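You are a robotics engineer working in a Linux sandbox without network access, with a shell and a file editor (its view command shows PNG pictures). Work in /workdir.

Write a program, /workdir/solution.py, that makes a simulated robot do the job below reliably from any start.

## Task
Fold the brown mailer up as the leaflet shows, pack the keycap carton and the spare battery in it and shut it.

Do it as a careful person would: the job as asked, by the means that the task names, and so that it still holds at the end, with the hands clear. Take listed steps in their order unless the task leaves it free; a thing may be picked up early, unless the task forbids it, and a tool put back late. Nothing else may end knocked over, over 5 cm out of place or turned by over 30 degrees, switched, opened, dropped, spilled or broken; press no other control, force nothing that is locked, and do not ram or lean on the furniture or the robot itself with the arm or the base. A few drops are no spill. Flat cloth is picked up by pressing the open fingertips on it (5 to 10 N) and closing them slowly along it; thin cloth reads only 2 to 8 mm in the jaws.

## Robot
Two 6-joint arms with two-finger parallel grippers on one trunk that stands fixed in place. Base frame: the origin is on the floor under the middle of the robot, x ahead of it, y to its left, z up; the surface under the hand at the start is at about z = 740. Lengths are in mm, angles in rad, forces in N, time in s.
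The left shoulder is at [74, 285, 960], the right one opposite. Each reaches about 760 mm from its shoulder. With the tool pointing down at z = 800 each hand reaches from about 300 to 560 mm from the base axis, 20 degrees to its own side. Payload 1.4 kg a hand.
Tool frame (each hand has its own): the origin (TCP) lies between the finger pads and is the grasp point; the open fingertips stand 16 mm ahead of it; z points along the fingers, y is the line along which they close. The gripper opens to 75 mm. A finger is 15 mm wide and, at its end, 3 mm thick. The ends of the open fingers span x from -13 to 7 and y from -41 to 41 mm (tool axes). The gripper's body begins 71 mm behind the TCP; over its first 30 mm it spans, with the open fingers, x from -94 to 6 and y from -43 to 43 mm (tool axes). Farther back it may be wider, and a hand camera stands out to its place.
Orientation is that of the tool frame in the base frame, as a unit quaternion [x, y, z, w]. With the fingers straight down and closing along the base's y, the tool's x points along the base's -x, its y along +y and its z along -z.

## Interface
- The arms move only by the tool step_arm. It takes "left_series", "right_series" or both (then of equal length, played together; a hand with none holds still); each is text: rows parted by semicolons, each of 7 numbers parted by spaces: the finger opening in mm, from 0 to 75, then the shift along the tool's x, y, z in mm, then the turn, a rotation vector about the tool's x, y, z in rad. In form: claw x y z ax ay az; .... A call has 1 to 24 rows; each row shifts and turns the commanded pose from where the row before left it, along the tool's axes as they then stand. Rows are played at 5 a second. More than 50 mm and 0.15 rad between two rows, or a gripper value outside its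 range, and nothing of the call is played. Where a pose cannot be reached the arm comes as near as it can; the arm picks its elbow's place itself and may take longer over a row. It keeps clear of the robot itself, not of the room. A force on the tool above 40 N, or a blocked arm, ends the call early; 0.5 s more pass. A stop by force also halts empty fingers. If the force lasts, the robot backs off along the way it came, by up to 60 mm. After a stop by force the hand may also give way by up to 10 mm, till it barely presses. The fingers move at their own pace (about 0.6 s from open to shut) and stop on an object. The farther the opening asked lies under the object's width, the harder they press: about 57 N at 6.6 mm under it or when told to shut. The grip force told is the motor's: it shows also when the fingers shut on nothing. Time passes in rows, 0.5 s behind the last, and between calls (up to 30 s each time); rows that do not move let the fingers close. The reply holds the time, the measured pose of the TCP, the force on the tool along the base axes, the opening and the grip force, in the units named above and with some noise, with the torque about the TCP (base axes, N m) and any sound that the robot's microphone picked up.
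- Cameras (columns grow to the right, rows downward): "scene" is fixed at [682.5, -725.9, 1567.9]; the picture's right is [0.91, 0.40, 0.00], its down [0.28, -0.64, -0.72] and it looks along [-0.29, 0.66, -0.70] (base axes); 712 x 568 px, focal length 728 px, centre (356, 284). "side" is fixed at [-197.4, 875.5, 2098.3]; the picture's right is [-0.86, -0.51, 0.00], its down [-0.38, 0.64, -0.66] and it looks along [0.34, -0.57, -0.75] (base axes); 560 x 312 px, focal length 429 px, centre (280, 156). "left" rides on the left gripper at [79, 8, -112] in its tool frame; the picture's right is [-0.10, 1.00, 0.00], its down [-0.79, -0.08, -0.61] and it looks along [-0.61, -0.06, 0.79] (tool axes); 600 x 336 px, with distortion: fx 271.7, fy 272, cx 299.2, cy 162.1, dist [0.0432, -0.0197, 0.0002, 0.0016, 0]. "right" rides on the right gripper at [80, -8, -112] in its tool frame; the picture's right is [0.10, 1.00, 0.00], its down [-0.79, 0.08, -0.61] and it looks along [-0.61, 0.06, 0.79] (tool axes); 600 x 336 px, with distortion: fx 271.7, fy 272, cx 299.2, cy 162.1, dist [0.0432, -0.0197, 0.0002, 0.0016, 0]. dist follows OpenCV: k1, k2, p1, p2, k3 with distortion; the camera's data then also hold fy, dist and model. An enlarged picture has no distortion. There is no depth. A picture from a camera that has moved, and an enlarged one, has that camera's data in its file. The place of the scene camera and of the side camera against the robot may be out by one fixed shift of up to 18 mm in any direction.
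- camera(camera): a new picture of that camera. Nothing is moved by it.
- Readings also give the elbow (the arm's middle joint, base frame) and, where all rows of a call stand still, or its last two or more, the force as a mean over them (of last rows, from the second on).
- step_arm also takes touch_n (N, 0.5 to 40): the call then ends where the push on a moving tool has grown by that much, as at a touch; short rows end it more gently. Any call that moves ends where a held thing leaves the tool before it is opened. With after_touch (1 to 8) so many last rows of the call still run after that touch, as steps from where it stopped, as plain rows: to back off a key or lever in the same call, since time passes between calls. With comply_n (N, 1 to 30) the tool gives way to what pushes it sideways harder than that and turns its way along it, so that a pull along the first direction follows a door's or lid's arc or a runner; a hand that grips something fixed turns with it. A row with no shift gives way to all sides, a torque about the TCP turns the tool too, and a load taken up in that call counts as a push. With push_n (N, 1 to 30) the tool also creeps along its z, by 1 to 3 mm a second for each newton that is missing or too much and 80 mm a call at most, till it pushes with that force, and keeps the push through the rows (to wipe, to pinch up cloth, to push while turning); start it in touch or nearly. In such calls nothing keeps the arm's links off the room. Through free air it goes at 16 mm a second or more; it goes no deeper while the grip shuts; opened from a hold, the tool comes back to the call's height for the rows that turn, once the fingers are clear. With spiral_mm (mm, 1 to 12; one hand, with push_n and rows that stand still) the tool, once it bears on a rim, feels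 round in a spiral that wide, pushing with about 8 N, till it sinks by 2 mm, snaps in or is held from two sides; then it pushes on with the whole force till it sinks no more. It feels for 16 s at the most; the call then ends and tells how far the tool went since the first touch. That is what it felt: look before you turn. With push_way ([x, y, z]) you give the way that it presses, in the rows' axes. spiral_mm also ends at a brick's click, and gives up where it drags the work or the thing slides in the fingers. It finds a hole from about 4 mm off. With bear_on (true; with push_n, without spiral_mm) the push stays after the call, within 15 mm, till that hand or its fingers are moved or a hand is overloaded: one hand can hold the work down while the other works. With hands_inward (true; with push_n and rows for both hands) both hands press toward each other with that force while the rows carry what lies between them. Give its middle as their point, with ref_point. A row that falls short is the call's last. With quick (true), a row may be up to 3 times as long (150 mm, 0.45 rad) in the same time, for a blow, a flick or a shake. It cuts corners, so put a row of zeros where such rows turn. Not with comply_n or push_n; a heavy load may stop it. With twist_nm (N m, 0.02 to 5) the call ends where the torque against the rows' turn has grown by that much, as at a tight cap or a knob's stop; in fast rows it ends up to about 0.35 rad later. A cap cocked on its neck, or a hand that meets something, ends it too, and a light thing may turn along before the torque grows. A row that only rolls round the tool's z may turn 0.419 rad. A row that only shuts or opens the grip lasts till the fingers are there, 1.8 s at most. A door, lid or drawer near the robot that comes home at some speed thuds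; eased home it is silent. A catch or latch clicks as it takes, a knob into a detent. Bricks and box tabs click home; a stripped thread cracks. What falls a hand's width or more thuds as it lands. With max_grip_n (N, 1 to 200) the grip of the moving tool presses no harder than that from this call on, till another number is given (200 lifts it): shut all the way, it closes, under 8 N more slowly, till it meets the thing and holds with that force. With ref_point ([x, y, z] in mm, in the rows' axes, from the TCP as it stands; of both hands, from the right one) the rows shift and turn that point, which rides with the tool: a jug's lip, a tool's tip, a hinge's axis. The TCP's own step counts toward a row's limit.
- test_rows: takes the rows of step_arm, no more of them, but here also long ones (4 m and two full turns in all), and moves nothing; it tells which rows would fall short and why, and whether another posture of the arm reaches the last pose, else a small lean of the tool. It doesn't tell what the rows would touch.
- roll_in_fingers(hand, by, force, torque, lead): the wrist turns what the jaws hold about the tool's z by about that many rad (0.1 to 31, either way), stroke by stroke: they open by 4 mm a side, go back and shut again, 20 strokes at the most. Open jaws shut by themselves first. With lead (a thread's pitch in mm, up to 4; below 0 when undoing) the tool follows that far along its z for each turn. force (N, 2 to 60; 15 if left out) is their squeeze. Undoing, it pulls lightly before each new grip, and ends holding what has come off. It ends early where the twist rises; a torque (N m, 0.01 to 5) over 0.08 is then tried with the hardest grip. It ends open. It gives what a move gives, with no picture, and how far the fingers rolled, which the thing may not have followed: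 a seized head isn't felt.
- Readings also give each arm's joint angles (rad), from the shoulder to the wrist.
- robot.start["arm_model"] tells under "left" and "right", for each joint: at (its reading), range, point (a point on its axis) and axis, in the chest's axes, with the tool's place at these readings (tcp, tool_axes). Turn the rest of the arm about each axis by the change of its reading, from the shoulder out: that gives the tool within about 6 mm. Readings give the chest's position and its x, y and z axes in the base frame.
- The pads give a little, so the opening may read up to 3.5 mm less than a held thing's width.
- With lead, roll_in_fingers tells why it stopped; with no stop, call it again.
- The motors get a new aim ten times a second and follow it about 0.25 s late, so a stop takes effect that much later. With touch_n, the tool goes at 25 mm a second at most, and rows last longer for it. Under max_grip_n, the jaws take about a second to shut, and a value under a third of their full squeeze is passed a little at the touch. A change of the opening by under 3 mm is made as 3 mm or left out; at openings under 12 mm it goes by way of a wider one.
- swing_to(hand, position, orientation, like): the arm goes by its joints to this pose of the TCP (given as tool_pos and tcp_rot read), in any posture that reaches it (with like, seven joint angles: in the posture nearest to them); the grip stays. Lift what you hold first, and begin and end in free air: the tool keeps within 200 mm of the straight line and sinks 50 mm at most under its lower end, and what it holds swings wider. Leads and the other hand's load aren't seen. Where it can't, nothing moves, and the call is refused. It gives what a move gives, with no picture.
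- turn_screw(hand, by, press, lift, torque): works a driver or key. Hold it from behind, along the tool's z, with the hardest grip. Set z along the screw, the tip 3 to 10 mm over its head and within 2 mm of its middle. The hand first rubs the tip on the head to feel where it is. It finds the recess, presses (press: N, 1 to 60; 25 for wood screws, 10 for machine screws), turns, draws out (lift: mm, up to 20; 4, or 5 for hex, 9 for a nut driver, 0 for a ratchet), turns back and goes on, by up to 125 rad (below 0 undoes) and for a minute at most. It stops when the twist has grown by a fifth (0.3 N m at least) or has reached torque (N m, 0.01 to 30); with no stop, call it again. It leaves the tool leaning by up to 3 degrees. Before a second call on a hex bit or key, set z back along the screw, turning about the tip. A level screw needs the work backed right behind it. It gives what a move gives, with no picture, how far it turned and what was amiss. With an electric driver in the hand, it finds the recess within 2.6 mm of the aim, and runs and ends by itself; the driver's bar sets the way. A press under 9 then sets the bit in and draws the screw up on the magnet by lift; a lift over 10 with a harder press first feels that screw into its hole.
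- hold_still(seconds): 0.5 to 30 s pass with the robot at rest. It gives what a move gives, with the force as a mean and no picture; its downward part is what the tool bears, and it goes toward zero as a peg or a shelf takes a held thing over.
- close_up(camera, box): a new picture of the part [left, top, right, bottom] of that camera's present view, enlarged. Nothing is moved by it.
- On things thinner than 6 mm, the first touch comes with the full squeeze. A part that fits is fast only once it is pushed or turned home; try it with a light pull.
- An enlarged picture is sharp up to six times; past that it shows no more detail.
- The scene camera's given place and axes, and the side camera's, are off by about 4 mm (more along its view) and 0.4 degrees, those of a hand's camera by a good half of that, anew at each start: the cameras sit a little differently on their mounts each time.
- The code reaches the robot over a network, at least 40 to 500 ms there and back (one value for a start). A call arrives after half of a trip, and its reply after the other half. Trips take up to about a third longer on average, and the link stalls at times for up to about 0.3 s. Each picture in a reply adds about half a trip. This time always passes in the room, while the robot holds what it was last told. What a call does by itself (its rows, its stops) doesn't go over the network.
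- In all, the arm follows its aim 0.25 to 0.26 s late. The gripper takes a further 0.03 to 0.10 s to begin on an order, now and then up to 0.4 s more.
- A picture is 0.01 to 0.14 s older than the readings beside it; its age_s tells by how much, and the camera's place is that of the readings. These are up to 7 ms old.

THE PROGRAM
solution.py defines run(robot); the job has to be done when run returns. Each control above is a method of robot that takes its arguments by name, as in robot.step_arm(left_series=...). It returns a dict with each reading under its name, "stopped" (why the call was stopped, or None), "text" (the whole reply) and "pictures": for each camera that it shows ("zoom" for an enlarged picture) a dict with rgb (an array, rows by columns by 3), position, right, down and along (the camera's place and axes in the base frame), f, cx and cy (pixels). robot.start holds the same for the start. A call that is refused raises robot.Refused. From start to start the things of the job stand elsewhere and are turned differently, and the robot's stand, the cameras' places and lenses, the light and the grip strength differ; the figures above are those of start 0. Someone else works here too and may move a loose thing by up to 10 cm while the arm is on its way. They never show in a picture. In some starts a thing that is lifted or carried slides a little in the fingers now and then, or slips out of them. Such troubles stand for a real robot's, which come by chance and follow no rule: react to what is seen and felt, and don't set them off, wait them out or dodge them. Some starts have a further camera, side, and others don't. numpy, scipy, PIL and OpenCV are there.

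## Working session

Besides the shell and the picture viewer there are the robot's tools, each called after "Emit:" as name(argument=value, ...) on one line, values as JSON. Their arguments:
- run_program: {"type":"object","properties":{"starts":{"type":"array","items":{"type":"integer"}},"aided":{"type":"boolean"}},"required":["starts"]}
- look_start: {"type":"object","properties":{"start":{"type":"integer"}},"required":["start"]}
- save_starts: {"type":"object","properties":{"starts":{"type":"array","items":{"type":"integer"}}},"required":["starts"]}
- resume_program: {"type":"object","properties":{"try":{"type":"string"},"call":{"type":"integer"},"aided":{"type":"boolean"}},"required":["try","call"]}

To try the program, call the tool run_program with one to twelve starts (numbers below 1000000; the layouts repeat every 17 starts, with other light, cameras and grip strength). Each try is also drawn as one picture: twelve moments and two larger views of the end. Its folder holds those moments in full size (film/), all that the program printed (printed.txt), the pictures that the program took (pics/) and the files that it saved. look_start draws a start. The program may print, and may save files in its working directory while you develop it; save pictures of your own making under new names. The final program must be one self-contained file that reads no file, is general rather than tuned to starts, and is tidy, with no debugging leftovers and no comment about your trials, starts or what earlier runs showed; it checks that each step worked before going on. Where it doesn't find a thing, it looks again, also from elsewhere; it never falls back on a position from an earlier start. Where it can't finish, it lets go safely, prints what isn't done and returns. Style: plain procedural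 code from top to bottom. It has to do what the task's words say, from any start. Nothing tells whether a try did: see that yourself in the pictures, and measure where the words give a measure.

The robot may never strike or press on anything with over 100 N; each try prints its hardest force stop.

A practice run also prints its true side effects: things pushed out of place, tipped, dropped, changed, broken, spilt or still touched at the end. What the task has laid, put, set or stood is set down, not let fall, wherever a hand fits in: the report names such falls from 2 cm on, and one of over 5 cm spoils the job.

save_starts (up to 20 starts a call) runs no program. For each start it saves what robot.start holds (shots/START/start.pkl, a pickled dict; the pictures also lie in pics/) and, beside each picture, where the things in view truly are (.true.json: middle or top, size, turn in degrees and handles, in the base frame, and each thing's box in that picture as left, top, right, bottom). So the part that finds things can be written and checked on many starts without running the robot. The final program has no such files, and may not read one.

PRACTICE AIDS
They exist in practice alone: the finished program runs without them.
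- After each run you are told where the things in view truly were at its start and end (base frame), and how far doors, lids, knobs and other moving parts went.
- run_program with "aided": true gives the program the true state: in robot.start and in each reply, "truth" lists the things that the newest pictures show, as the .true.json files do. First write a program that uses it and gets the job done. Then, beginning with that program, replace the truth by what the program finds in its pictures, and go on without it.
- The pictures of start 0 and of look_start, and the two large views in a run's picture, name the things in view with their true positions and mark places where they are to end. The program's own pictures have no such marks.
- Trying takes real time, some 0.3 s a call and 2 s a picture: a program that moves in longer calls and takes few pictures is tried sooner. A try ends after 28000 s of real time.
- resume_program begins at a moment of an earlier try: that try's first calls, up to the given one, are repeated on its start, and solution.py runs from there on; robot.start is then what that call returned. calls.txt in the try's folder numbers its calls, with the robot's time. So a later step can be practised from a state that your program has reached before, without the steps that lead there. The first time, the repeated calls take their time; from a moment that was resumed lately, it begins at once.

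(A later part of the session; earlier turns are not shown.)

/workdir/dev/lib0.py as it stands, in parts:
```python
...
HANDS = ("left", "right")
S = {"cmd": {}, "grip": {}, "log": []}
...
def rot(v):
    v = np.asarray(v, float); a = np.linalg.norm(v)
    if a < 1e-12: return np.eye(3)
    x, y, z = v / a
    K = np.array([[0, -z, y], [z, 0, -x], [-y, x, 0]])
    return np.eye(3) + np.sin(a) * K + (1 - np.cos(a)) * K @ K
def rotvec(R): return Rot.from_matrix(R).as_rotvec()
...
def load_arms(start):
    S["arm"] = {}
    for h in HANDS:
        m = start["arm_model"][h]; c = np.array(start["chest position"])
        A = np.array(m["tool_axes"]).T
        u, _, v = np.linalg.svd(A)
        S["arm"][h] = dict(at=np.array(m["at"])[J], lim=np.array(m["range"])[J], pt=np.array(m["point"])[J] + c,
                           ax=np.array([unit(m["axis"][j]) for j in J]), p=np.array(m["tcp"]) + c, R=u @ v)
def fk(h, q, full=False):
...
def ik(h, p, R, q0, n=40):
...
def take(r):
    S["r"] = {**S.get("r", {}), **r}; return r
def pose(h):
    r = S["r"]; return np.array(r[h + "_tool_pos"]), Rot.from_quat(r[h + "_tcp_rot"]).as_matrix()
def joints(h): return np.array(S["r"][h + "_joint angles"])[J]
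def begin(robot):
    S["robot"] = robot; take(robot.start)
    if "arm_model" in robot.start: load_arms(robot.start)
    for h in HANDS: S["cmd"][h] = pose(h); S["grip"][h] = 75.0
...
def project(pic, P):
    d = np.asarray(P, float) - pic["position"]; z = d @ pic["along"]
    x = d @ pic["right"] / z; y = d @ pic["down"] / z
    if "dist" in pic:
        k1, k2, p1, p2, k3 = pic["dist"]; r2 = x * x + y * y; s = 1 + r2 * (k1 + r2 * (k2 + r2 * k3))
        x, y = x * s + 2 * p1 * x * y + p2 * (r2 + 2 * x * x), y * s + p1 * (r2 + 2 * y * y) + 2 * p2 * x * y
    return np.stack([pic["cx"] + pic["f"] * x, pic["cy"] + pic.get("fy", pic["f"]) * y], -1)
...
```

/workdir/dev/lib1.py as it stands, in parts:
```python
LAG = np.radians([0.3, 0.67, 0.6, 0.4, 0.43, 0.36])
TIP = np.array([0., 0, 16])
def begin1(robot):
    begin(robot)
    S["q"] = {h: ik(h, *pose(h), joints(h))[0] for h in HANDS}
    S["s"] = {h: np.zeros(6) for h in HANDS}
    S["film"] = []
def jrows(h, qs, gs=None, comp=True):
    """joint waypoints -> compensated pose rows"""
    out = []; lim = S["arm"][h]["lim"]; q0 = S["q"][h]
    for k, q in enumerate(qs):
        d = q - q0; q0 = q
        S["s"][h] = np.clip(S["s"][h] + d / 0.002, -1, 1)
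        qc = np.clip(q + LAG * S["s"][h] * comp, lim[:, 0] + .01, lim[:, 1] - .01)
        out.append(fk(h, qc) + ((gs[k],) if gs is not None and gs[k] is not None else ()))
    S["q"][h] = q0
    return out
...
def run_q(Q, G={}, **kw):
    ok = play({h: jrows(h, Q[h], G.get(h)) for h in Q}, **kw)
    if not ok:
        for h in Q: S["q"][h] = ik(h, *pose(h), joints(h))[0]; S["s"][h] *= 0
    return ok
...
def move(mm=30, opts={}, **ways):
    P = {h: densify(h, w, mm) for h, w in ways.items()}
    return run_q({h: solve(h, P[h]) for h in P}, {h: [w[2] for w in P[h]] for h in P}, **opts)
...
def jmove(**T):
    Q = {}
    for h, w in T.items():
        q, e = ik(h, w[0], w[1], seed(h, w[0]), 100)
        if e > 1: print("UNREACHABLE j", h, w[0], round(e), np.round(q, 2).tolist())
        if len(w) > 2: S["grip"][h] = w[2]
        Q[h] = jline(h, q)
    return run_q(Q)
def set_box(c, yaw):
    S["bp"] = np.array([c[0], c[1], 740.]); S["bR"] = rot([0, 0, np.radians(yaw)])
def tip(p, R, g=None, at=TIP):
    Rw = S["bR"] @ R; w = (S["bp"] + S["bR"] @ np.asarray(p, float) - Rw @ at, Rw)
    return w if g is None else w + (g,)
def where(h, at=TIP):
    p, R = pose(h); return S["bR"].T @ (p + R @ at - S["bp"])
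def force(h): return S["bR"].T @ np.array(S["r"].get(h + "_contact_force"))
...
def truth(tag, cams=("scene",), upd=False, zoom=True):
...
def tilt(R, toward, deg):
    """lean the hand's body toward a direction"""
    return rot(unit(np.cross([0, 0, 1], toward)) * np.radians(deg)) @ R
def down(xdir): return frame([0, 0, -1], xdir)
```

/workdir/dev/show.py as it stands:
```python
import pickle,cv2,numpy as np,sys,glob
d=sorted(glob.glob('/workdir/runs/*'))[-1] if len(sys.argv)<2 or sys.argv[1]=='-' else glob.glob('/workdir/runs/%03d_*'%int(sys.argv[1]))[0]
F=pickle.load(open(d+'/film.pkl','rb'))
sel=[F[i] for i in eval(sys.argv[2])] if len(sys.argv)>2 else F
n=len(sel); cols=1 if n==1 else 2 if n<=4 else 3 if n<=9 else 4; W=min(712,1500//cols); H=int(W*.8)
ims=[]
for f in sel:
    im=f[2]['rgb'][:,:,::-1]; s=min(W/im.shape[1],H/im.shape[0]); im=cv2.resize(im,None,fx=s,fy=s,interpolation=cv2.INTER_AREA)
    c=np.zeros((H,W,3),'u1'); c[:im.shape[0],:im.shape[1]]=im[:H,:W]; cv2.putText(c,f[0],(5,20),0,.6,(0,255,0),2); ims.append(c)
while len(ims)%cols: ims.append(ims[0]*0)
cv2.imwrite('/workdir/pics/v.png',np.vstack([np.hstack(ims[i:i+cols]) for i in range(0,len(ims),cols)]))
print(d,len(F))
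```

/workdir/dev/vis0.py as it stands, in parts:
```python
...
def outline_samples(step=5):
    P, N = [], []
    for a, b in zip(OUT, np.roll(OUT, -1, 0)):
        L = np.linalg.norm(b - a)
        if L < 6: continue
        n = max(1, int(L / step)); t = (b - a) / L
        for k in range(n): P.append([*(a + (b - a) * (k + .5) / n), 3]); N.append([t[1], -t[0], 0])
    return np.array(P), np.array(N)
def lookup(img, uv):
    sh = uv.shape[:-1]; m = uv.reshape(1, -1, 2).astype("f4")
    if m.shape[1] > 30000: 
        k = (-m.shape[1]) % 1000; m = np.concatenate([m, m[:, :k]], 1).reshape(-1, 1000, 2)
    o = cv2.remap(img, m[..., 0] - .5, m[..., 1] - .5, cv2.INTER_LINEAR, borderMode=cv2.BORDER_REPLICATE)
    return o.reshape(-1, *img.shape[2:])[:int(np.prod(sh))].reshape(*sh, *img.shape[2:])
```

View /workdir/pics/c.png

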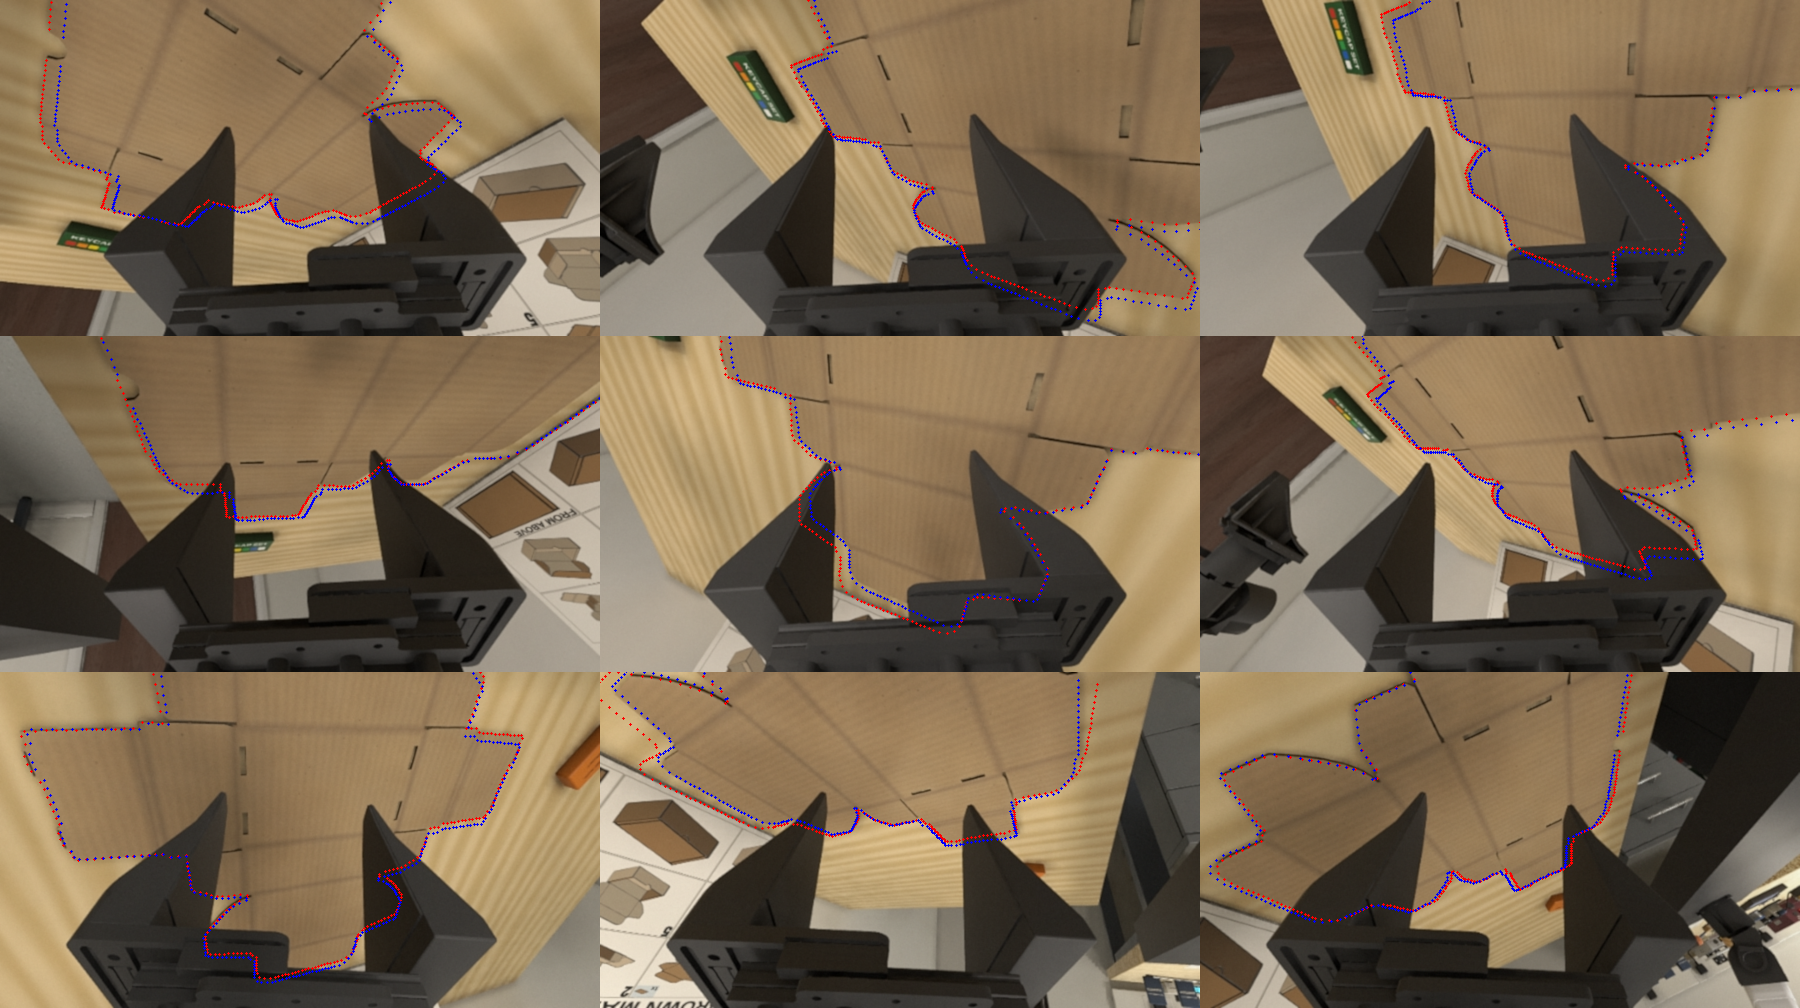

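```bash
cd /workdir; cat > dev/a4.py <<'E'
exec(open('dev/lib0.py').read()); exec(open('dev/vis0.py').read())
from scipy.optimize import least_squares
from scipy.ndimage import gaussian_filter1d
s=pickle.load(open('shots/0/start.pkl','rb')); load_arms(s)
C=pickle.load(open('runs/006_start0/cal.pkl','rb'))
bp=np.array([357.2,-96.3,740]); bR=rot([0,0,np.radians(-88.3)])
P,N=outline_samples(4)
# slots and gaps: dark features
ex=[];en=[]
for sx in (-1,1):
  for sy in (-1,1):
    for y in (21,26,31,36): ex+=[[sx*79.6,sy*y,3],[sx*84.3,sy*y,3]]; en+=[[sx,0,0],[-sx,0,0]]
    ex+=[[sx*82,sy*17.2,3],[sx*82,sy*39.8,3]]; en+=[[0,sy,0],[0,-sy,0]]
P=np.r_[P,ex];N=np.r_[N,en]
Pw=P@bR.T+bp; Nw=N@bR.T
def moved(pic,x,c):
    R=rot(x[3:]); o=dict(pic); o['position']=c+R@(pic['position']-c)+x[:3]
    for k in ('right','down','along'): o[k]=R@pic[k]
    return o
ims=[];res=[]
for h,qc,q,(p,R),pic in C:
    lg=np.log(pic['rgb'].astype('f4')+8); g=cv2.GaussianBlur(lg,(0,0),.7)
    feat=np.dstack([g.mean(2),6*(g[...,0]-g[...,1]),4*(g[...,1]-g[...,2])]).astype('f4')
    hand=cv2.morphologyEx((pic['rgb'].max(2)<85).astype('u1'),cv2.MORPH_OPEN,np.ones((7,7))); hand=cv2.dilate(hand,np.ones((9,9))).astype('f4')
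    x=np.zeros(6); c=p+R[:,2]*16
    x[3:]=np.radians([1,-2.3,1.2] if h=='left' else [0,-.8,-1.4])
    for sg in (4,4,3,3,2,2,1.5,1,1,.7,.7):
        rng_=np.ceil(3*sg)
        pc=moved(pic,x,c); uv=project(pc,Pw); T=np.cross([0,0,1],Nw); t=project(pc,Pw+T)-uv; t/=np.linalg.norm(t,axis=1)[:,None]
        n=np.c_[t[:,1],-t[:,0]]; n*=np.sign(((project(pc,Pw+Nw)-uv)*n).sum(1))[:,None]
        d=Pw-pc['position']; cosang=(d@pc['along'])/np.linalg.norm(d,axis=1)
        ok=(cosang>.55)&(uv[:,0]>4)&(uv[:,0]<596)&(uv[:,1]>4)&(uv[:,1]<332)
        o=np.arange(-rng_-1,rng_+1.1,.5); pts=uv[:,None]+o[None,:,None]*n[:,None]
        pr=sum(lookup(feat,pts+k*t[:,None]) for k in (-2,0,2))/3; hm=lookup(hand,pts)
        dd=pr[:,4:]-pr[:,:-4]; oo=o[2:-2]
        face=((Nw*d).sum(1)<0)[:,None]
        sc=np.where(face,np.maximum(-dd[...,0],0),np.maximum(-dd[...,1]+.5*dd[...,0],0))
        sc=sc*(hm[:,2:-2]<.1); sc=(sc/(sc.max(1,keepdims=True)+.05))**3
        w=sc*np.exp(-.5*(oo/sg)**2); W=w.sum(1); ok&=(hm[:,len(o)//2]<.1)
        off=(w*oo).sum(1)/(W+1e-9); wt=np.sqrt(W/(W+.3))
        tgt=uv+off[:,None]*n
        f=lambda x: np.r_[((project(moved(pic,x,c),Pw[ok])-tgt[ok])*n[ok]).sum(1)*wt[ok],x[:3]/20,x[3:]/.2]
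        r=least_squares(f,x,loss='soft_l1',f_scale=sg/2,x_scale=[1,1,1,.005,.005,.005]); x=r.x
    cov=np.linalg.inv(r.jac.T@r.jac)*.5**2
    print(h,ok.sum(),'%.2f'%np.mean(wt[ok]),'tip err',x[:3],'sd',np.sqrt(np.diag(cov))[:3],'rot',np.degrees(x[3:]),'q',np.round(np.degrees(q)),np.degrees(qc-q))
    res.append((h,qc,q,p,R,x,cov))
pickle.dump(res,open('dev/cal0.pkl','wb'))
E
python3 dev/a4.py
```

```text
left 229 0.82 tip err [ 0.6 -2.6  1.7] sd [0.2 0.1 0.1] rot [ 0.4 -2.6  1.3] q [44. 38. 84. 45. 91. -2.] [ 0.5  1.  -0.9 -0.4 -0.1 -0.5]
left 200 0.79 tip err [-0.3 -2.4 -1.8] sd [0.2 0.1 0.2] rot [ 0.8 -2.2  0.8] q [43. 43. 86. 29. 62. 34.] [-0.1  0.8  0.3 -0.4 -0.8  0.5]
left 180 0.82 tip err [-2.7 -1.8 -5.7] sd [0.2 0.2 0.4] rot [ 1.2 -2.6  0.9] q [30. 55. 56. 63. 52. 27.] [-0.3  1.2 -0.9  0.5 -0.6 -0.2]
left 160 0.85 tip err [-0.7 -1.2  2.3] sd [0.4 0.5 0.4] rot [ 0.  -2.   1.1] q [ 54.  34.  96.  23.  87. -19.] [ 0.3 -0.6  0.5 -0.6  0.6 -0.6]
left 124 0.83 tip err [-1.1 -1.8 -4. ] sd [0.1 0.3 0.3] rot [ 1.4 -2.5  0.8] q [33. 63. 48. 63. 62. 43.] [-0.1  1.3 -1.3  0.6 -0.3  0.5]
left 229 0.77 tip err [ 0.6 -0.5  0.6] sd [0.2 0.1 0.3] rot [ 1.1 -1.8  1.5] q [ 33.  30. 109.  15.  58.  16.] [ 0.2 -0.9  0.3 -0.5 -0.2 -0.2]
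left 150 0.86 tip err [ 0.4 -1.7 -0.1] sd [0.3 0.2 0.4] rot [ 0.6 -2.   1.3] q [ 32.  30. 109.   3.  64.  49.] [-0.3  0.9 -0.2 -0.5  0.6  0.3]
left 145 0.75 tip err [ 3.2 -0.6 -5. ] sd [0.3 0.2 0.1] rot [ 1.  -3.   0.6] q [44. 60. 50. 75. 74. 69.] [ 0.4  1.  -0.8  0.3  0.5  0.2]
left 185 0.84 tip err [ 0.3 -2.1  1.3] sd [0.2 0.1 0.2] rot [ 0.5 -2.3  1. ] q [44. 38. 93. 29. 87. 36.] [-0.1 -0.8  0.7 -0.7  0.3 -0.3]
left 199 0.83 tip err [-0.7 -2.9 -0.6] sd [0.2 0.2 0.1] rot [ 1.1 -2.1  0.8] q [ 36.  59.  51.  58.  63. -19.] [-0.1  1.1 -1.1  0.4 -0.4 -0.2]
left 184 0.80 tip err [-0.5 -2.1 -2.3] sd [0.1 0.2 0.2] rot [ 1.4 -2.1  1. ] q [ 34.  31. 105.  25.  59.  51.] [-0.1 -0.7  0.3 -0.5 -0.5  0.6]
left 220 0.76 tip err [ 1.4 -2.9 -4.9] sd [0.2 0.2 0.2] rot [ 1.2 -2.7  0.8] q [41. 51. 60. 67. 61. 11.] [ 0.4  1.3 -1.3  0.8  0.7 -0.3]
right 184 0.82 tip err [ 0.8  1.  -1.9] sd [0.1 0.2 0.2] rot [-0.1 -1.1 -1.7] q [13. 50. 65. 78. 72.  4.] [ 0.8  1.5 -1.3  0.6 -0.6  0.9]
right 176 0.74 tip err [-0.4  0.  -0.4] sd [0.2 0.2 0.2] rot [ 0.1 -0.1 -1.5] q [ 20.  21. 113.  44.  59. -28.] [ 0.4 -0.1  0.  -0.3 -0.5  0.1]
right 171 0.80 tip err [ 0.7 -0.3 -0.8] sd [0.2 0.1 0.1] rot [ 0.5 -0.4 -1.3] q [ 27.  25. 116.  32.  84.   6.] [ 0.5  0.8  0.2 -0.3  0.4  0.6]
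right 209 0.78 tip err [ 0.9  2.2 -1. ] sd [0.1 0.2 0.1] rot [ 0.1 -0.8 -1.2] q [ 14.  26. 106.  52.  72.  11.] [-0.1  1.1 -1.2  0.6 -0.8  0.6]
right 243 0.74 tip err [-1.  -0.2 -0.4] sd [0.2 0.5 0.2] rot [ 0.6  0.  -1.2] q [ 31.   7. 129.  21.  82. -25.] [ 0.3 -0.4  0.6 -0.8  0.1 -0.5]
right 251 0.81 tip err [-0.5  1.7 -1.5] sd [0.2 0.1 0.1] rot [-0.  -0.7 -1.4] q [ 13.  44.  74.  77.  71. -60.] [-0.1  0.8 -0.7  0.3 -0.6 -0.1]
right 141 0.84 tip err [-1.2 -0.6 -2. ] sd [0.1 0.4 0.1] rot [ 0.5 -0.2 -1.3] q [ 37.  25. 117.  24.  90. -31.] [ 0.4 -0.3  0.1 -0.4  0.8  0.8]
right 178 0.63 tip err [12.8 -0.8 -8.2] sd [0.4 0.3 0.5] rot [3.7 1.7 2.2] q [  8.  21. 128.   8.  59.  10.] [ 0.  -0.4  0.8 -1.5 -0.4  1.1]
right 155 0.82 tip err [ 0.5  1.6 -1.3] sd [0.2 0.3 0.4] rot [ 0.3 -0.9 -1.4] q [ 8. 45. 74. 70. 61.  9.] [ 0.   1.2 -1.2  0.4  0.3  0.1]
right 181 0.80 tip err [ 3.5  0.3 -2.1] sd [0.2 0.1 0.1] rot [ 0.2 -0.6 -1.5] q [10. 38. 95. 59. 66. 12.] [ 0.4 -0.5  0.3 -0.4  0.6  0.8]
right 151 0.86 tip err [ 0.2  0.7 -1.6] sd [0.1 0.2 0.1] rot [ 0.5 -0.5 -1.6] q [29. 40. 90. 42. 94.  5.] [ 0.3  0.7 -0.4 -0.6  0.5 -0.4]
right 199 0.83 tip err [-0.9  1.7  2.1] sd [0.3 0.2 0.4] rot [ 0.6 -0.1 -1.2] q [  7.  22. 107.  31.  71. -10.] [-0.  -0.8  0.7 -0.6 -0.5  0.2]
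```

```bash
cd /workdir; cat > dev/a5.py <<'E'
exec(open('dev/lib0.py').read())
from scipy.optimize import least_squares
np.set_printoptions(precision=2)
s=pickle.load(open('shots/0/start.pkl','rb')); load_arms(s)
res=pickle.load(open('dev/cal0.pkl','rb')); del res[19]
def grav(h,q):
    p,R,pts,axs=fk(h,q,True)
    ms=[(1,1.2,(pts[1]+pts[2])/2),(2,1.0,(pts[2]+pts[3])/2),(3,.4,pts[3]),(4,.4,pts[4]),(5,.7,pts[5]+R[:,2]*30)]
    return np.array([sum(m*9.81e-3*np.dot(axs[j],np.cross(c-pts[j],[0,0,-1])) for k,m,c in ms if k>=j) for j in range(6)])
for name,use in (('offs',[0]),('offs+cam',[0,3]),('offs+sag+cam',[0,1,3]),('offs+sag+back+cam',[0,1,2,3]),('offs+back+cam',[0,2,3])):
    def pred(x,h,qc,q):
        k=HANDS.index(h); y=x[k*24:k*24+24].reshape(4,6)*np.array([[i in use] for i in range(4)])
        p0,R0=fk(h,q); p,R=fk(h,q+np.radians(y[0]+y[1]*grav(h,q)+y[2]*np.tanh(np.degrees(qc-q)/.2)))
        p=p+R@y[3,:3]; R=R@rot(np.radians(y[3,3:]))
        return np.r_[p+R[:,2]*16-p0-R0[:,2]*16+np.r_[x[48:50],0]+np.cross([0,0,np.radians(x[50])],p-[357,-96,0]),rotvec(R@R0.T)+[0,0,np.radians(x[50])]]
    def f(x):
        r=[(pred(x,h,qc,q)-e)/np.r_[.5,.5,.5,.002,.002,.002] for h,qc,q,p,R,e,cov in res]
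        pr=np.r_[[2]*6,[.3]*6,[.3]*6,[2,2,2,.4,.4,.4]]
        return np.r_[np.concatenate(r),x[:48]/np.r_[pr,pr],x[48:]/.4]
    r=least_squares(f,np.zeros(51)); e=r.fun[:len(res)*6].reshape(-1,6)*np.r_[.5,.5,.5,[np.degrees(.002)]*3]
    print(name,'rms',e.std(0),'max',abs(e).max(0)); print(r.x[:24].reshape(4,6)[use]); print(r.x[24:48].reshape(4,6)[use],r.x[48:])
print(grav('left',res[0][2]),grav('left',res[2][2]))
E
python3 dev/a5.py
```

```text
offs rms [1.15 0.83 0.96 0.21 0.29 0.24] max [2.85 1.57 2.38 0.46 0.62 0.42]
[[ 0.97 -0.68  1.08 -1.97  2.55  1.06]]
[[-0.39 -0.53  1.06 -1.45 -0.13  1.37]] [-1.32  1.24  0.32]
offs+cam rms [1.11 0.81 0.88 0.18 0.26 0.25] max [2.35 1.9  2.19 0.37 0.54 0.46]
[[ 0.99 -0.6   1.08 -1.83  2.68  0.96]
 [-0.73 -0.7  -0.6   0.23 -0.15 -0.02]]
[[-0.59 -0.67  1.14 -1.37  0.02  1.2 ]
 [-0.77  1.86  0.96 -0.16 -0.   -0.01]] [-1.39  1.01  0.34]
offs+sag+cam rms [0.98 0.76 0.7  0.16 0.17 0.25] max [2.14 1.36 1.7  0.38 0.47 0.47]
[[ 0.9  -1.37  0.14 -1.93  2.53  0.85]
 [-0.    0.05  0.21  0.59  0.27 -0.  ]
 [-1.05 -0.28  0.71  0.16 -0.18 -0.03]]
[[-0.49 -1.24  1.13 -0.88  0.06  1.3 ]
 [-0.    0.05 -0.11  1.16 -0.14 -0.  ]
 [-0.4   1.15  3.49 -0.15 -0.1   0.02]] [-1.55  0.46  0.36]
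offs+sag+back+cam rms [0.73 0.62 0.69 0.15 0.13 0.2 ] max [1.77 1.23 1.56 0.34 0.43 0.39]
[[ 0.9  -1.14 -0.34 -1.57  2.5   0.77]
 [ 0.    0.06  0.23  0.21  0.39 -0.  ]
 [-0.16 -0.01  0.03 -0.11  0.02 -0.1 ]
 [-1.31 -0.45 -0.2   0.2  -0.29 -0.02]]
[[-0.45 -0.68  0.94 -0.93  0.03  1.31]
 [-0.    0.01 -0.1   0.93 -0.11  0.  ]
 [-0.19 -0.03 -0.12 -0.12 -0.01 -0.03]
 [-0.16  1.34  2.57 -0.13 -0.14  0.01]] [-2.05  0.69  0.42]
offs+back+cam rms [0.91 0.61 0.79 0.16 0.17 0.2 ] max [2.17 1.17 1.81 0.31 0.45 0.38]
[[ 0.93 -0.33  0.63 -1.5   2.62  0.79]
 [-0.17  0.05  0.05 -0.07  0.   -0.1 ]
 [-1.08 -0.91 -0.99  0.27 -0.28 -0.  ]]
[[-0.52 -0.49  0.69 -1.09  0.03  1.25]
 [-0.21 -0.04 -0.11 -0.27  0.01 -0.04]
 [-0.31  1.78  1.47 -0.15 -0.1  -0.  ]] [-2.12  1.07  0.42]
[ 0.   10.08  5.11  0.42 -0.01  0.  ] [ 0.   11.76  5.19  0.28  0.27 -0.  ]
```

```bash
cd /workdir; python3 - <<'E'
s=open('dev/lib1.py').read()
s=s.replace('''        out.append(fk(h, qc) + (''','''        out.append(fk(h, qc - S["off"][h]) + (''')
s=s.replace('''qc = np.clip(q + LAG * S["s"][h] * comp, lim[:, 0] + .01, lim[:, 1] - .01)''','''qc = np.clip(q + LAG * S["s"][h] * comp, lim[:, 0] + .01 + S["off"][h], lim[:, 1] - .01 + S["off"][h])''')
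s=s.replace('''def begin1(robot):
    begin(robot)
    S["q"] = {h: ik(h, *pose(h), joints(h))[0] for h in HANDS}''','''def qtrue(h): return ik(h, *pose(h), joints(h))[0] + S["off"][h]
def begin1(robot, off=None):
    begin(robot)
    S["off"] = {h: np.radians(off[k]) if off else np.zeros(6) for k, h in enumerate(HANDS)}
    S["q"] = {h: qtrue(h) for h in HANDS}''')
s=s.replace('''S["q"][h] = ik(h, *pose(h), joints(h))[0]; S["s"][h] *= 0''','''S["q"][h] = qtrue(h); S["s"][h] *= 0''')
s=s.replace('''p, R = pose(h); return S["bR"].T''','''p, R = fk(h, qtrue(h)); return S["bR"].T''')
s+='''
OFF0 = ([0.97,-0.68,1.08,-1.97,2.55,1.06], [-0.39,-0.53,1.06,-1.45,-0.13,1.37])
'''
open('dev/lib1.py','w').write(s)
E
cat > dev/e4.py <<'E'
def run(robot):
    begin1(robot, OFF0); set_box([358.5, -97.5], -88.6)
    RL = tilt(down([-.5, -1, 0]), [-1, 0, 0], 25)
    jmove(left=tip([-30, 10, 60], RL, 0))
    move(left=[tip([-30, 10, 20], RL)]); move(left=[tip([-30, 10, -20], RL)], mm=8)
    for name, E, lean, g in (("backear vert", [135, 80], 0, 0), ("wing 30", [129, 178], 30, 0), ("inner 45 open", [215.5, 0], 45, 40), ("frontear -20", [135, -80], -15, 0)):
        RR = tilt(down([0, -1, 0]), [1, 0, 0], lean); E = np.array([*E, 0.])
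        sg = np.sign((RR[:, 1])[0]); at = TIP + [0, sg * g / 2, 0]
        T = lambda d: tip(E + d, RR, g, at)
        jmove(right=T([15, 0, 60]))
        move(right=[T([15, 0, 12])]); move(right=[T([15, 0, -2])], mm=4)
        print("on table", where("right", at) - E, force("right"))
        for x in (8, 2, -4):
            move(right=[T([x, 0, -2])], mm=3); print("push", x, where("right", at) - E, force("right"))
        for z in (2, 6, 10):
            move(right=[T([-5, 0, z])], mm=2); print("rise", z, where("right", at) - E, force("right"))
        move(right=[T([-6, 0, 16])], mm=2)
        truth(name, ("right", "scene"))
        move(right=[T([20, 0, 16]), T([20, 0, 70])])
    truth("end")
E
cat dev/lib0.py dev/lib1.py dev/e4.py > solution.py
```

```text
(no output)
```

Emit:
run_program(starts=[0], aided=true)

```text
start 0: the program ran to its end; ended at 66 s after 56 calls; force stops 0; side effects: spares box is still touched; picture: runs/009_start0/film.png
truly, at the start (base frame, mm): brown mailer middle [357.0, -96.0, 741.0], turned -88.0 degrees; keycap carton middle [335.0, -398.0, 748.0], turned -5.0 degrees; brown mailer inside top [361.0, -96.0, 743.0], turned -88.0 degrees; spare battery middle [322.0, 237.0, 749.0], turned -27.0 degrees; brown mailer left front ear middle [271.0, 10.0, 741.0], turned to -0.0 degrees (shut 90.0, open 0.0); brown mailer left outer wall middle [354.0, 23.0, 741.0], turned to -0.0 degrees (shut 90.0, open 0.0); brown mailer left wall top middle [353.0, 56.0, 741.0], turned to 0.0 degrees (shut 90.0, open 0.0); brown mailer left inner wall middle [352.0, 90.0, 741.0], turned to 0.0 degrees (shut 90.0, open 0.0); brown mailer front wall middle [273.0, -99.0, 741.0], turned to 0.0 degrees (shut 90.0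, open 0.0); brown mailer left back ear middle [437.0, 15.0, 741.0], turned to 0.0 degrees (shut 90.0, open 0.0); brown mailer back wall middle [442.0, -94.0, 741.0], turned to -0.0 degrees (shut 90.0, open 0.0); brown mailer right front ear middle [277.0, -207.0, 741.0], turned to -0.0 degrees (shut 90.0, open 0.0); brown mailer left lid wing middle [522.0, 8.0, 741.0], turned to 0.0 degrees (shut 90.0, open 0.0); brown mailer right outer wall middle [360.0, -215.0, 741.0], turned to -0.0 degrees (shut 90.0, open 0.0); brown mailer lid middle [524.0, -92.0, 741.0], turned to -0.0 degrees (shut 90.0, open 0.0); brown mailer right back ear middle [443.0, -203.0, 741.0], turned to 0.0 degrees (shut 90.0, open 0.0)
truly, at the end (base frame, mm): brown mailer middle [358.0, -99.0, 741.0], turned -88.0 degrees; keycap carton middle [335.0, -398.0, 748.0], turned -5.0 degrees; brown mailer inside top [362.0, -99.0, 743.0], turned -88.0 degrees; spare battery middle [322.0, 237.0, 749.0], turned -27.0 degrees; brown mailer left outer wall middle [354.0, 20.0, 741.0], turned to 0.0 degrees (shut 90.0, open 0.0); brown mailer back wall middle [442.0, -96.0, 741.0], turned to 0.0 degrees (shut 90.0, open 0.0); brown mailer right front ear middle [278.0, -210.0, 742.0], turned to -0.0 degrees (shut 90.0, open 0.0); brown mailer front wall middle [274.0, -101.0, 742.0], turned to 0.0 degrees (shut 90.0, open 0.0); brown mailer left back ear middle [438.0, 12.0, 742.0], turned to 0.0 degrees (shut 90.0, open 0.0); brown mailer left wall top middle [353.0, 54.0, 742.0], turned to -0.0 degrees (shut 90.0, open 0.0); brown mailer left front ear middle [271.0, 7.0, 742.0], turned to 0.0 degrees (shut 90.0, open 0.0); brown mailer right wall top middle [362.0, -252.0, 742.0], turned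 to -0.0 degrees (shut 90.0, open 0.0); brown mailer right outer wall middle [361.0, -218.0, 742.0], turned to 0.0 degrees (shut 90.0, open 0.0); brown mailer right inner wall middle [363.0, -285.0, 742.0], turned to -0.0 degrees (shut 90.0, open 0.0); brown mailer left inner wall middle [352.0, 87.0, 742.0], turned to -0.0 degrees (shut 90.0, open 0.0); brown mailer lid middle [525.0, -94.0, 742.0], turned to -0.0 degrees (shut 90.0, open 0.0)
truly, parts that move: brown mailer left front ear turns from 90 (shut) to 0 (open) degrees: -0 at the start, -0 to -0 on the way, 0 at the end; brown mailer left outer wall turns from 90 (shut) to 0 (open) degrees: -0 at the start, -0 to -0 on the way, 0 at the end; brown mailer left wall top turns from 90 (shut) to 0 (open) degrees: 0 at the start, 0 to 0 on the way, -0 at the end; brown mailer left inner wall turns from 90 (shut) to 0 (open) degrees: 0 at the start, 0 to 0 on the way, -0 at the end; brown mailer front wall turns from 90 (shut) to 0 (open) degrees: 0 at the start, 0 to 0 on the way, 0 at the end; brown mailer left back ear turns from 90 (shut) to 0 (open) degrees: 0 at the start, 0 to 0 on the way, 0 at the end; brown mailer back wall turns from 90 (shut) to 0 (open) degrees: -0 at the start, -0 to -0 on the way, 0 at the end; brown mailer right front ear turns from 90 (shut) to 0 (open) degrees: -0 at the start, -0 to 9.7 on the way, -0 at the end
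on table [10.9 -2.4 -1.3] [-0.7 -3.   3.6]
push 8 [ 9.  -1.6 -1.5] [ 1.1 -3.8  0. ]
push 2 [ 6.6 -1.2 -1.1] [ 2.3 -0.4  2.5]
push -4 [ 0.4 -2.1 -1. ] [ 1.7 -3.3  1.5]
rise 2 [ 0.  -1.9  2.3] [ 2.6 -1.8 -0.5]
rise 6 [ 0.  -2.2  3.7] [ 1.9 -1.3 -2.6]
rise 10 [-4.9 -0.8  8.6] [ 0.6 -0.3 -1.2]
[backear vert t=19] box [-0.5 -1.5  1. ] yaw -88 tilt 0 RBE=1 | L [-29.2   8.3   4. ] [-4.2 -3.1 11.1] R [129.7  79.8  15.4] [ 0.7 -0.4 -1.2]
on table [15.  -2.7 -0.4] [-0.6 -6.6  2.6]
push 8 [11.4 -1.9  0.2] [3.5 5.  1.2]
push 2 [ 7.9 -0.5  0.4] [3.6 4.2 0.9]
push -4 [-0.1  0.4  0.5] [ 3.2  4.5 -0.6]
rise 2 [-0.5 -2.1  1.1] [ 1.7  5.3 -0.7]
rise 6 [-4.7  0.9  9.9] [ 0.5  5.4 -0.8]
rise 10 [-6.1  0.6 11.5] [-0.1 -1.4 -0.5]
[wing 30 t=33] box [ 0.5 -1.5  1. ] yaw -88 tilt 0 RBE=1 | L [-28.4   8.4   4.3] [-4.7 -3.  12.2] R [122.3 177.1  14. ] [-0.5  0.  -1.6]
UNREACHABLE right [ 540.3 -250.1  823.9] 1 [-0.06, 1.41, 0.25, 1.53, 1.05, -0.1]
on table [15.3 -3.2  0.6] [-1.6 -3.4  3.1]
push 8 [10.7 -0.9  1.1] [3.9 2.1 0.3]
push 2 [6.  0.3 1.2] [3.9 1.4 0.9]
push -4 [1.  1.3 1. ] [3.8 2.3 1. ]
rise 2 [-1.1 -0.7  1.3] [ 5.1  2.9 -1.5]
rise 6 [-2.7 -2.1  4.2] [ 3.2  2.4 -1.7]
rise 10 [-5.9 -4.5  8.8] [ 1.2  1.7 -1.9]
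[inner 45 open t=49] box [ 0.5 -0.5  1. ] yaw -88 tilt 0 RBE=1 | L [-28.1   8.7   4.2] [-4.7 -2.1 11.2] R [194.3  -3.3  28.2] [ 1.3  1.6 -2.5]
on table [14.5 -1.5 -0.7] [1.4 0.1 4.2]
push 8 [10.3 -1.1 -0.4] [ 1.6 -2.7  1.2]
push 2 [ 4.7 -1.6 -0.5] [ 2.  -1.6  1.2]
push -4 [ 3.4 -1.3 -0.3] [ 2.2 -1.4  0.7]
rise 2 [ 3.2 -1.2  3.5] [ 3.3  1.1 -2.2]
rise 6 [ 2.3 -1.   8.1] [ 4.7 -0.1 -0.9]
rise 10 [-5.8  2.  12.2] [ 0.2  2.6 -1.9]
[frontear -20 t=64] box [ 1.5 -0.5  1. ] yaw -88 tilt 0  | L [-27.7   8.8   4.2] [-4.9 -2.7 10.1] R [128.1 -79.1  16.3] [ 0.4  0.1 -1.8]
[end t=66] box [ 1.5 -0.5  1. ] yaw -88 tilt 0  | L [-27.6   8.8   4.3] [-4.5 -1.3 11.3] R [155.  -79.9  72. ] [-1.1  0.5 -2.1]
```

```bash
cd /workdir; head -12 $(ls -d runs/* | tail -1)/printed.txt; python3 dev/show.py -
```

```text
on table [10.9 -2.4 -1.3] [-0.7 -3.   3.6]
push 8 [ 9.  -1.6 -1.5] [ 1.1 -3.8  0. ]
push 2 [ 6.6 -1.2 -1.1] [ 2.3 -0.4  2.5]
push -4 [ 0.4 -2.1 -1. ] [ 1.7 -3.3  1.5]
rise 2 [ 0.  -1.9  2.3] [ 2.6 -1.8 -0.5]
rise 6 [ 0.  -2.2  3.7] [ 1.9 -1.3 -2.6]
rise 10 [-4.9 -0.8  8.6] [ 0.6 -0.3 -1.2]
[backear vert t=19] box [-0.5 -1.5  1. ] yaw -88 tilt 0 RBE=1 | L [-29.2   8.3   4. ] [-4.2 -3.1 11.1] R [129.7  79.8  15.4] [ 0.7 -0.4 -1.2]
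on table [15.  -2.7 -0.4] [-0.6 -6.6  2.6]
push 8 [11.4 -1.9  0.2] [3.5 5.  1.2]
push 2 [ 7.9 -0.5  0.4] [3.6 4.2 0.9]
push -4 [-0.1  0.4  0.5] [ 3.2  4.5 -0.6]
/workdir/runs/009_start0 9
```

View /workdir/pics/v.png

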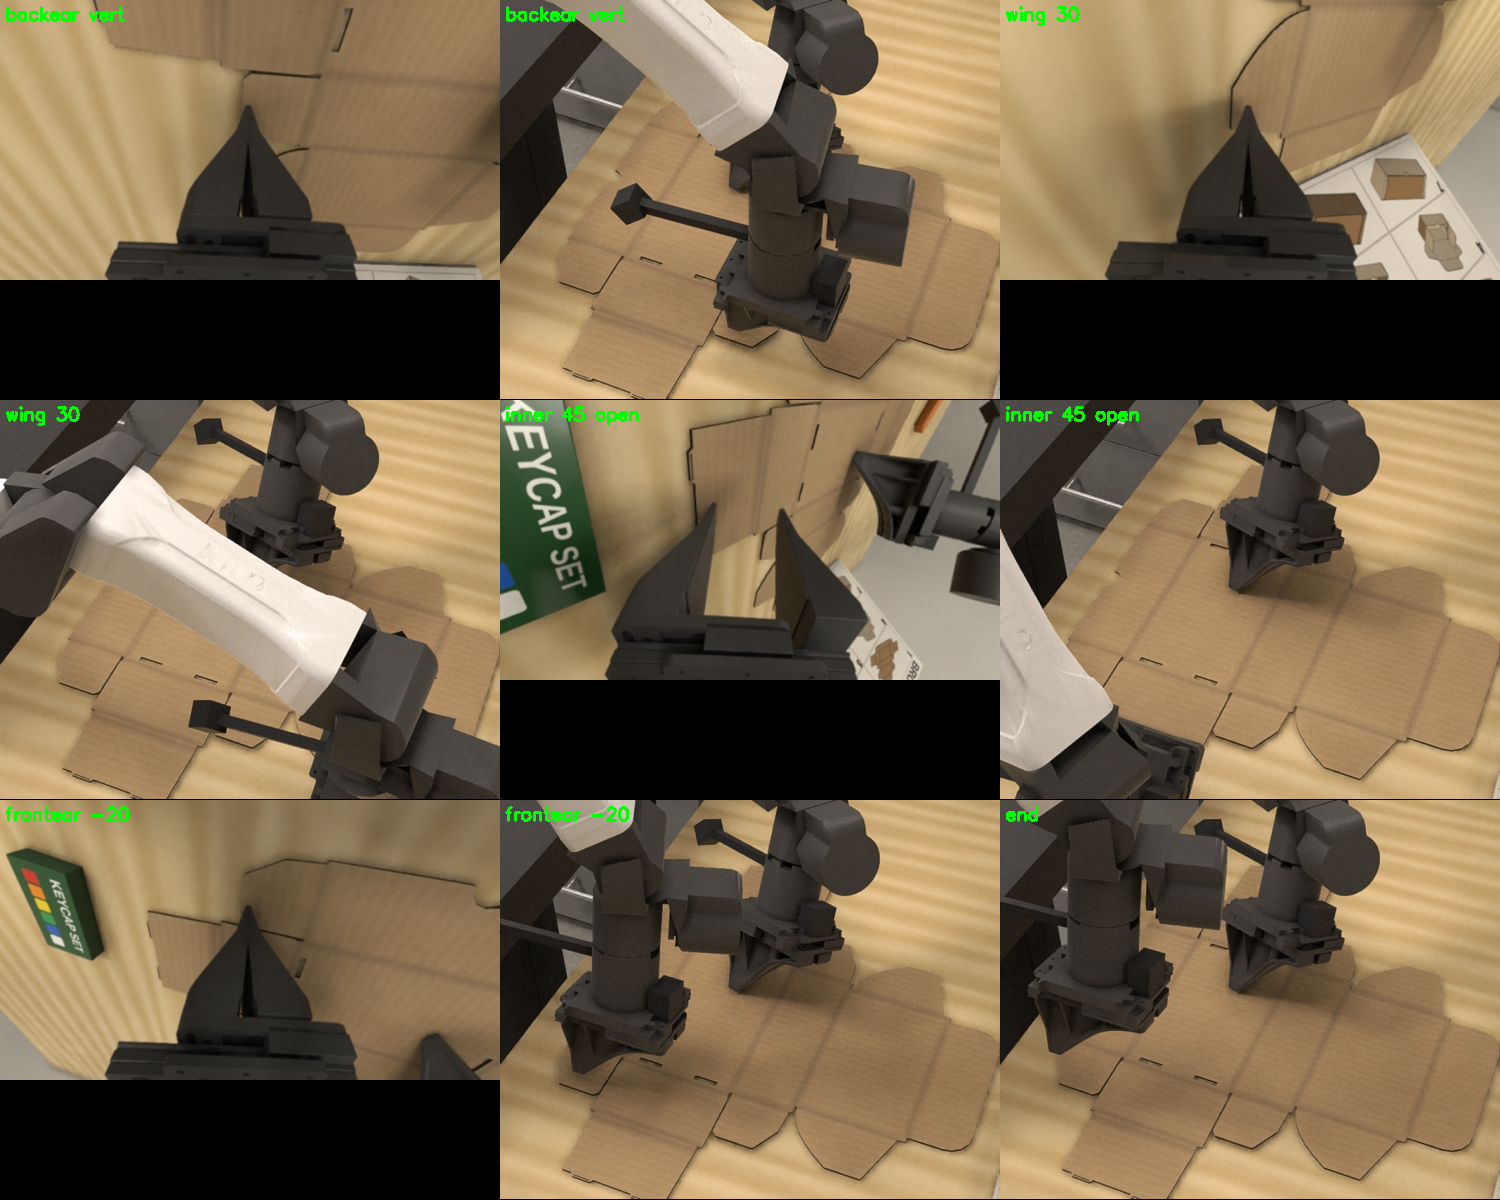

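```bash
cd /workdir; cat > dev/e5.py <<'E'
def run(robot):
    begin1(robot, OFF0); set_box([358.5, -97.5], -88.6)
    RL = tilt(down([-.5, -1, 0]), [-1, 0, 0], 30)
    jmove(left=tip([-50, 10, 60], RL, 0))
    move(left=[tip([-50, 10, 20], RL)]); move(left=[tip([-50, 10, -25], RL)], mm=8)
    for name, H, L, lean in (("backear", [85, 80], 50, 0), ("frontear", [85, -80], 50, 20), ("inner", [156, 0], 59.5, 20)):
        RR = tilt(down([0, -1, 0]), [1, 0, 0], lean); H = np.array([*H, 0.])
        T = lambda d: tip(H + d, RR, 0)
        A = lambda a, r, n=0: T([r * np.cos(np.radians(a)) + n * np.sin(np.radians(a)), 0, r * np.sin(np.radians(a)) - n * np.cos(np.radians(a))])
        jmove(right=T([L + 15, 0, 60]))
        move(right=[T([L + 15, 0, 12])]); move(right=[T([L + 15, 0, -1])], mm=4)
        move(right=[T([L - 14, 0, -1])], mm=3); print("push", where("right") - H, force("right"))
        for a in (15, 30, 45, 60):
            move(right=[A(a, L - 13)], mm=2); print("rise", a, where("right") - H, force("right"))
        truth(name, ("right",))
        move(right=[A(55, L + 15), A(20, L + 25)], mm=6)
        truth("released", ("right",))
        if name == "inner": break
        for top in (90, 120, 150):
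            move(right=[T([L + 20, 0, 3]), T([L - 8, 0, 3])] + [A(a, L - 10, 5) for a in range(20, top + 1, 10)], mm=8)
            truth("at %d" % top, ("right",))
            move(right=[A(a, L - 10, 5) for a in range(top, 19, -10)] + [T([L + 20, 0, 10])], mm=12)
            truth("released", ("right",))
            if name == "frontear": break
        move(right=[T([L + 20, 0, 90])])
    take(robot.hold_still(seconds=30))
    truth("end")
E
cat dev/lib0.py dev/lib1.py dev/e5.py > solution.py
```

```text
(no output)
```

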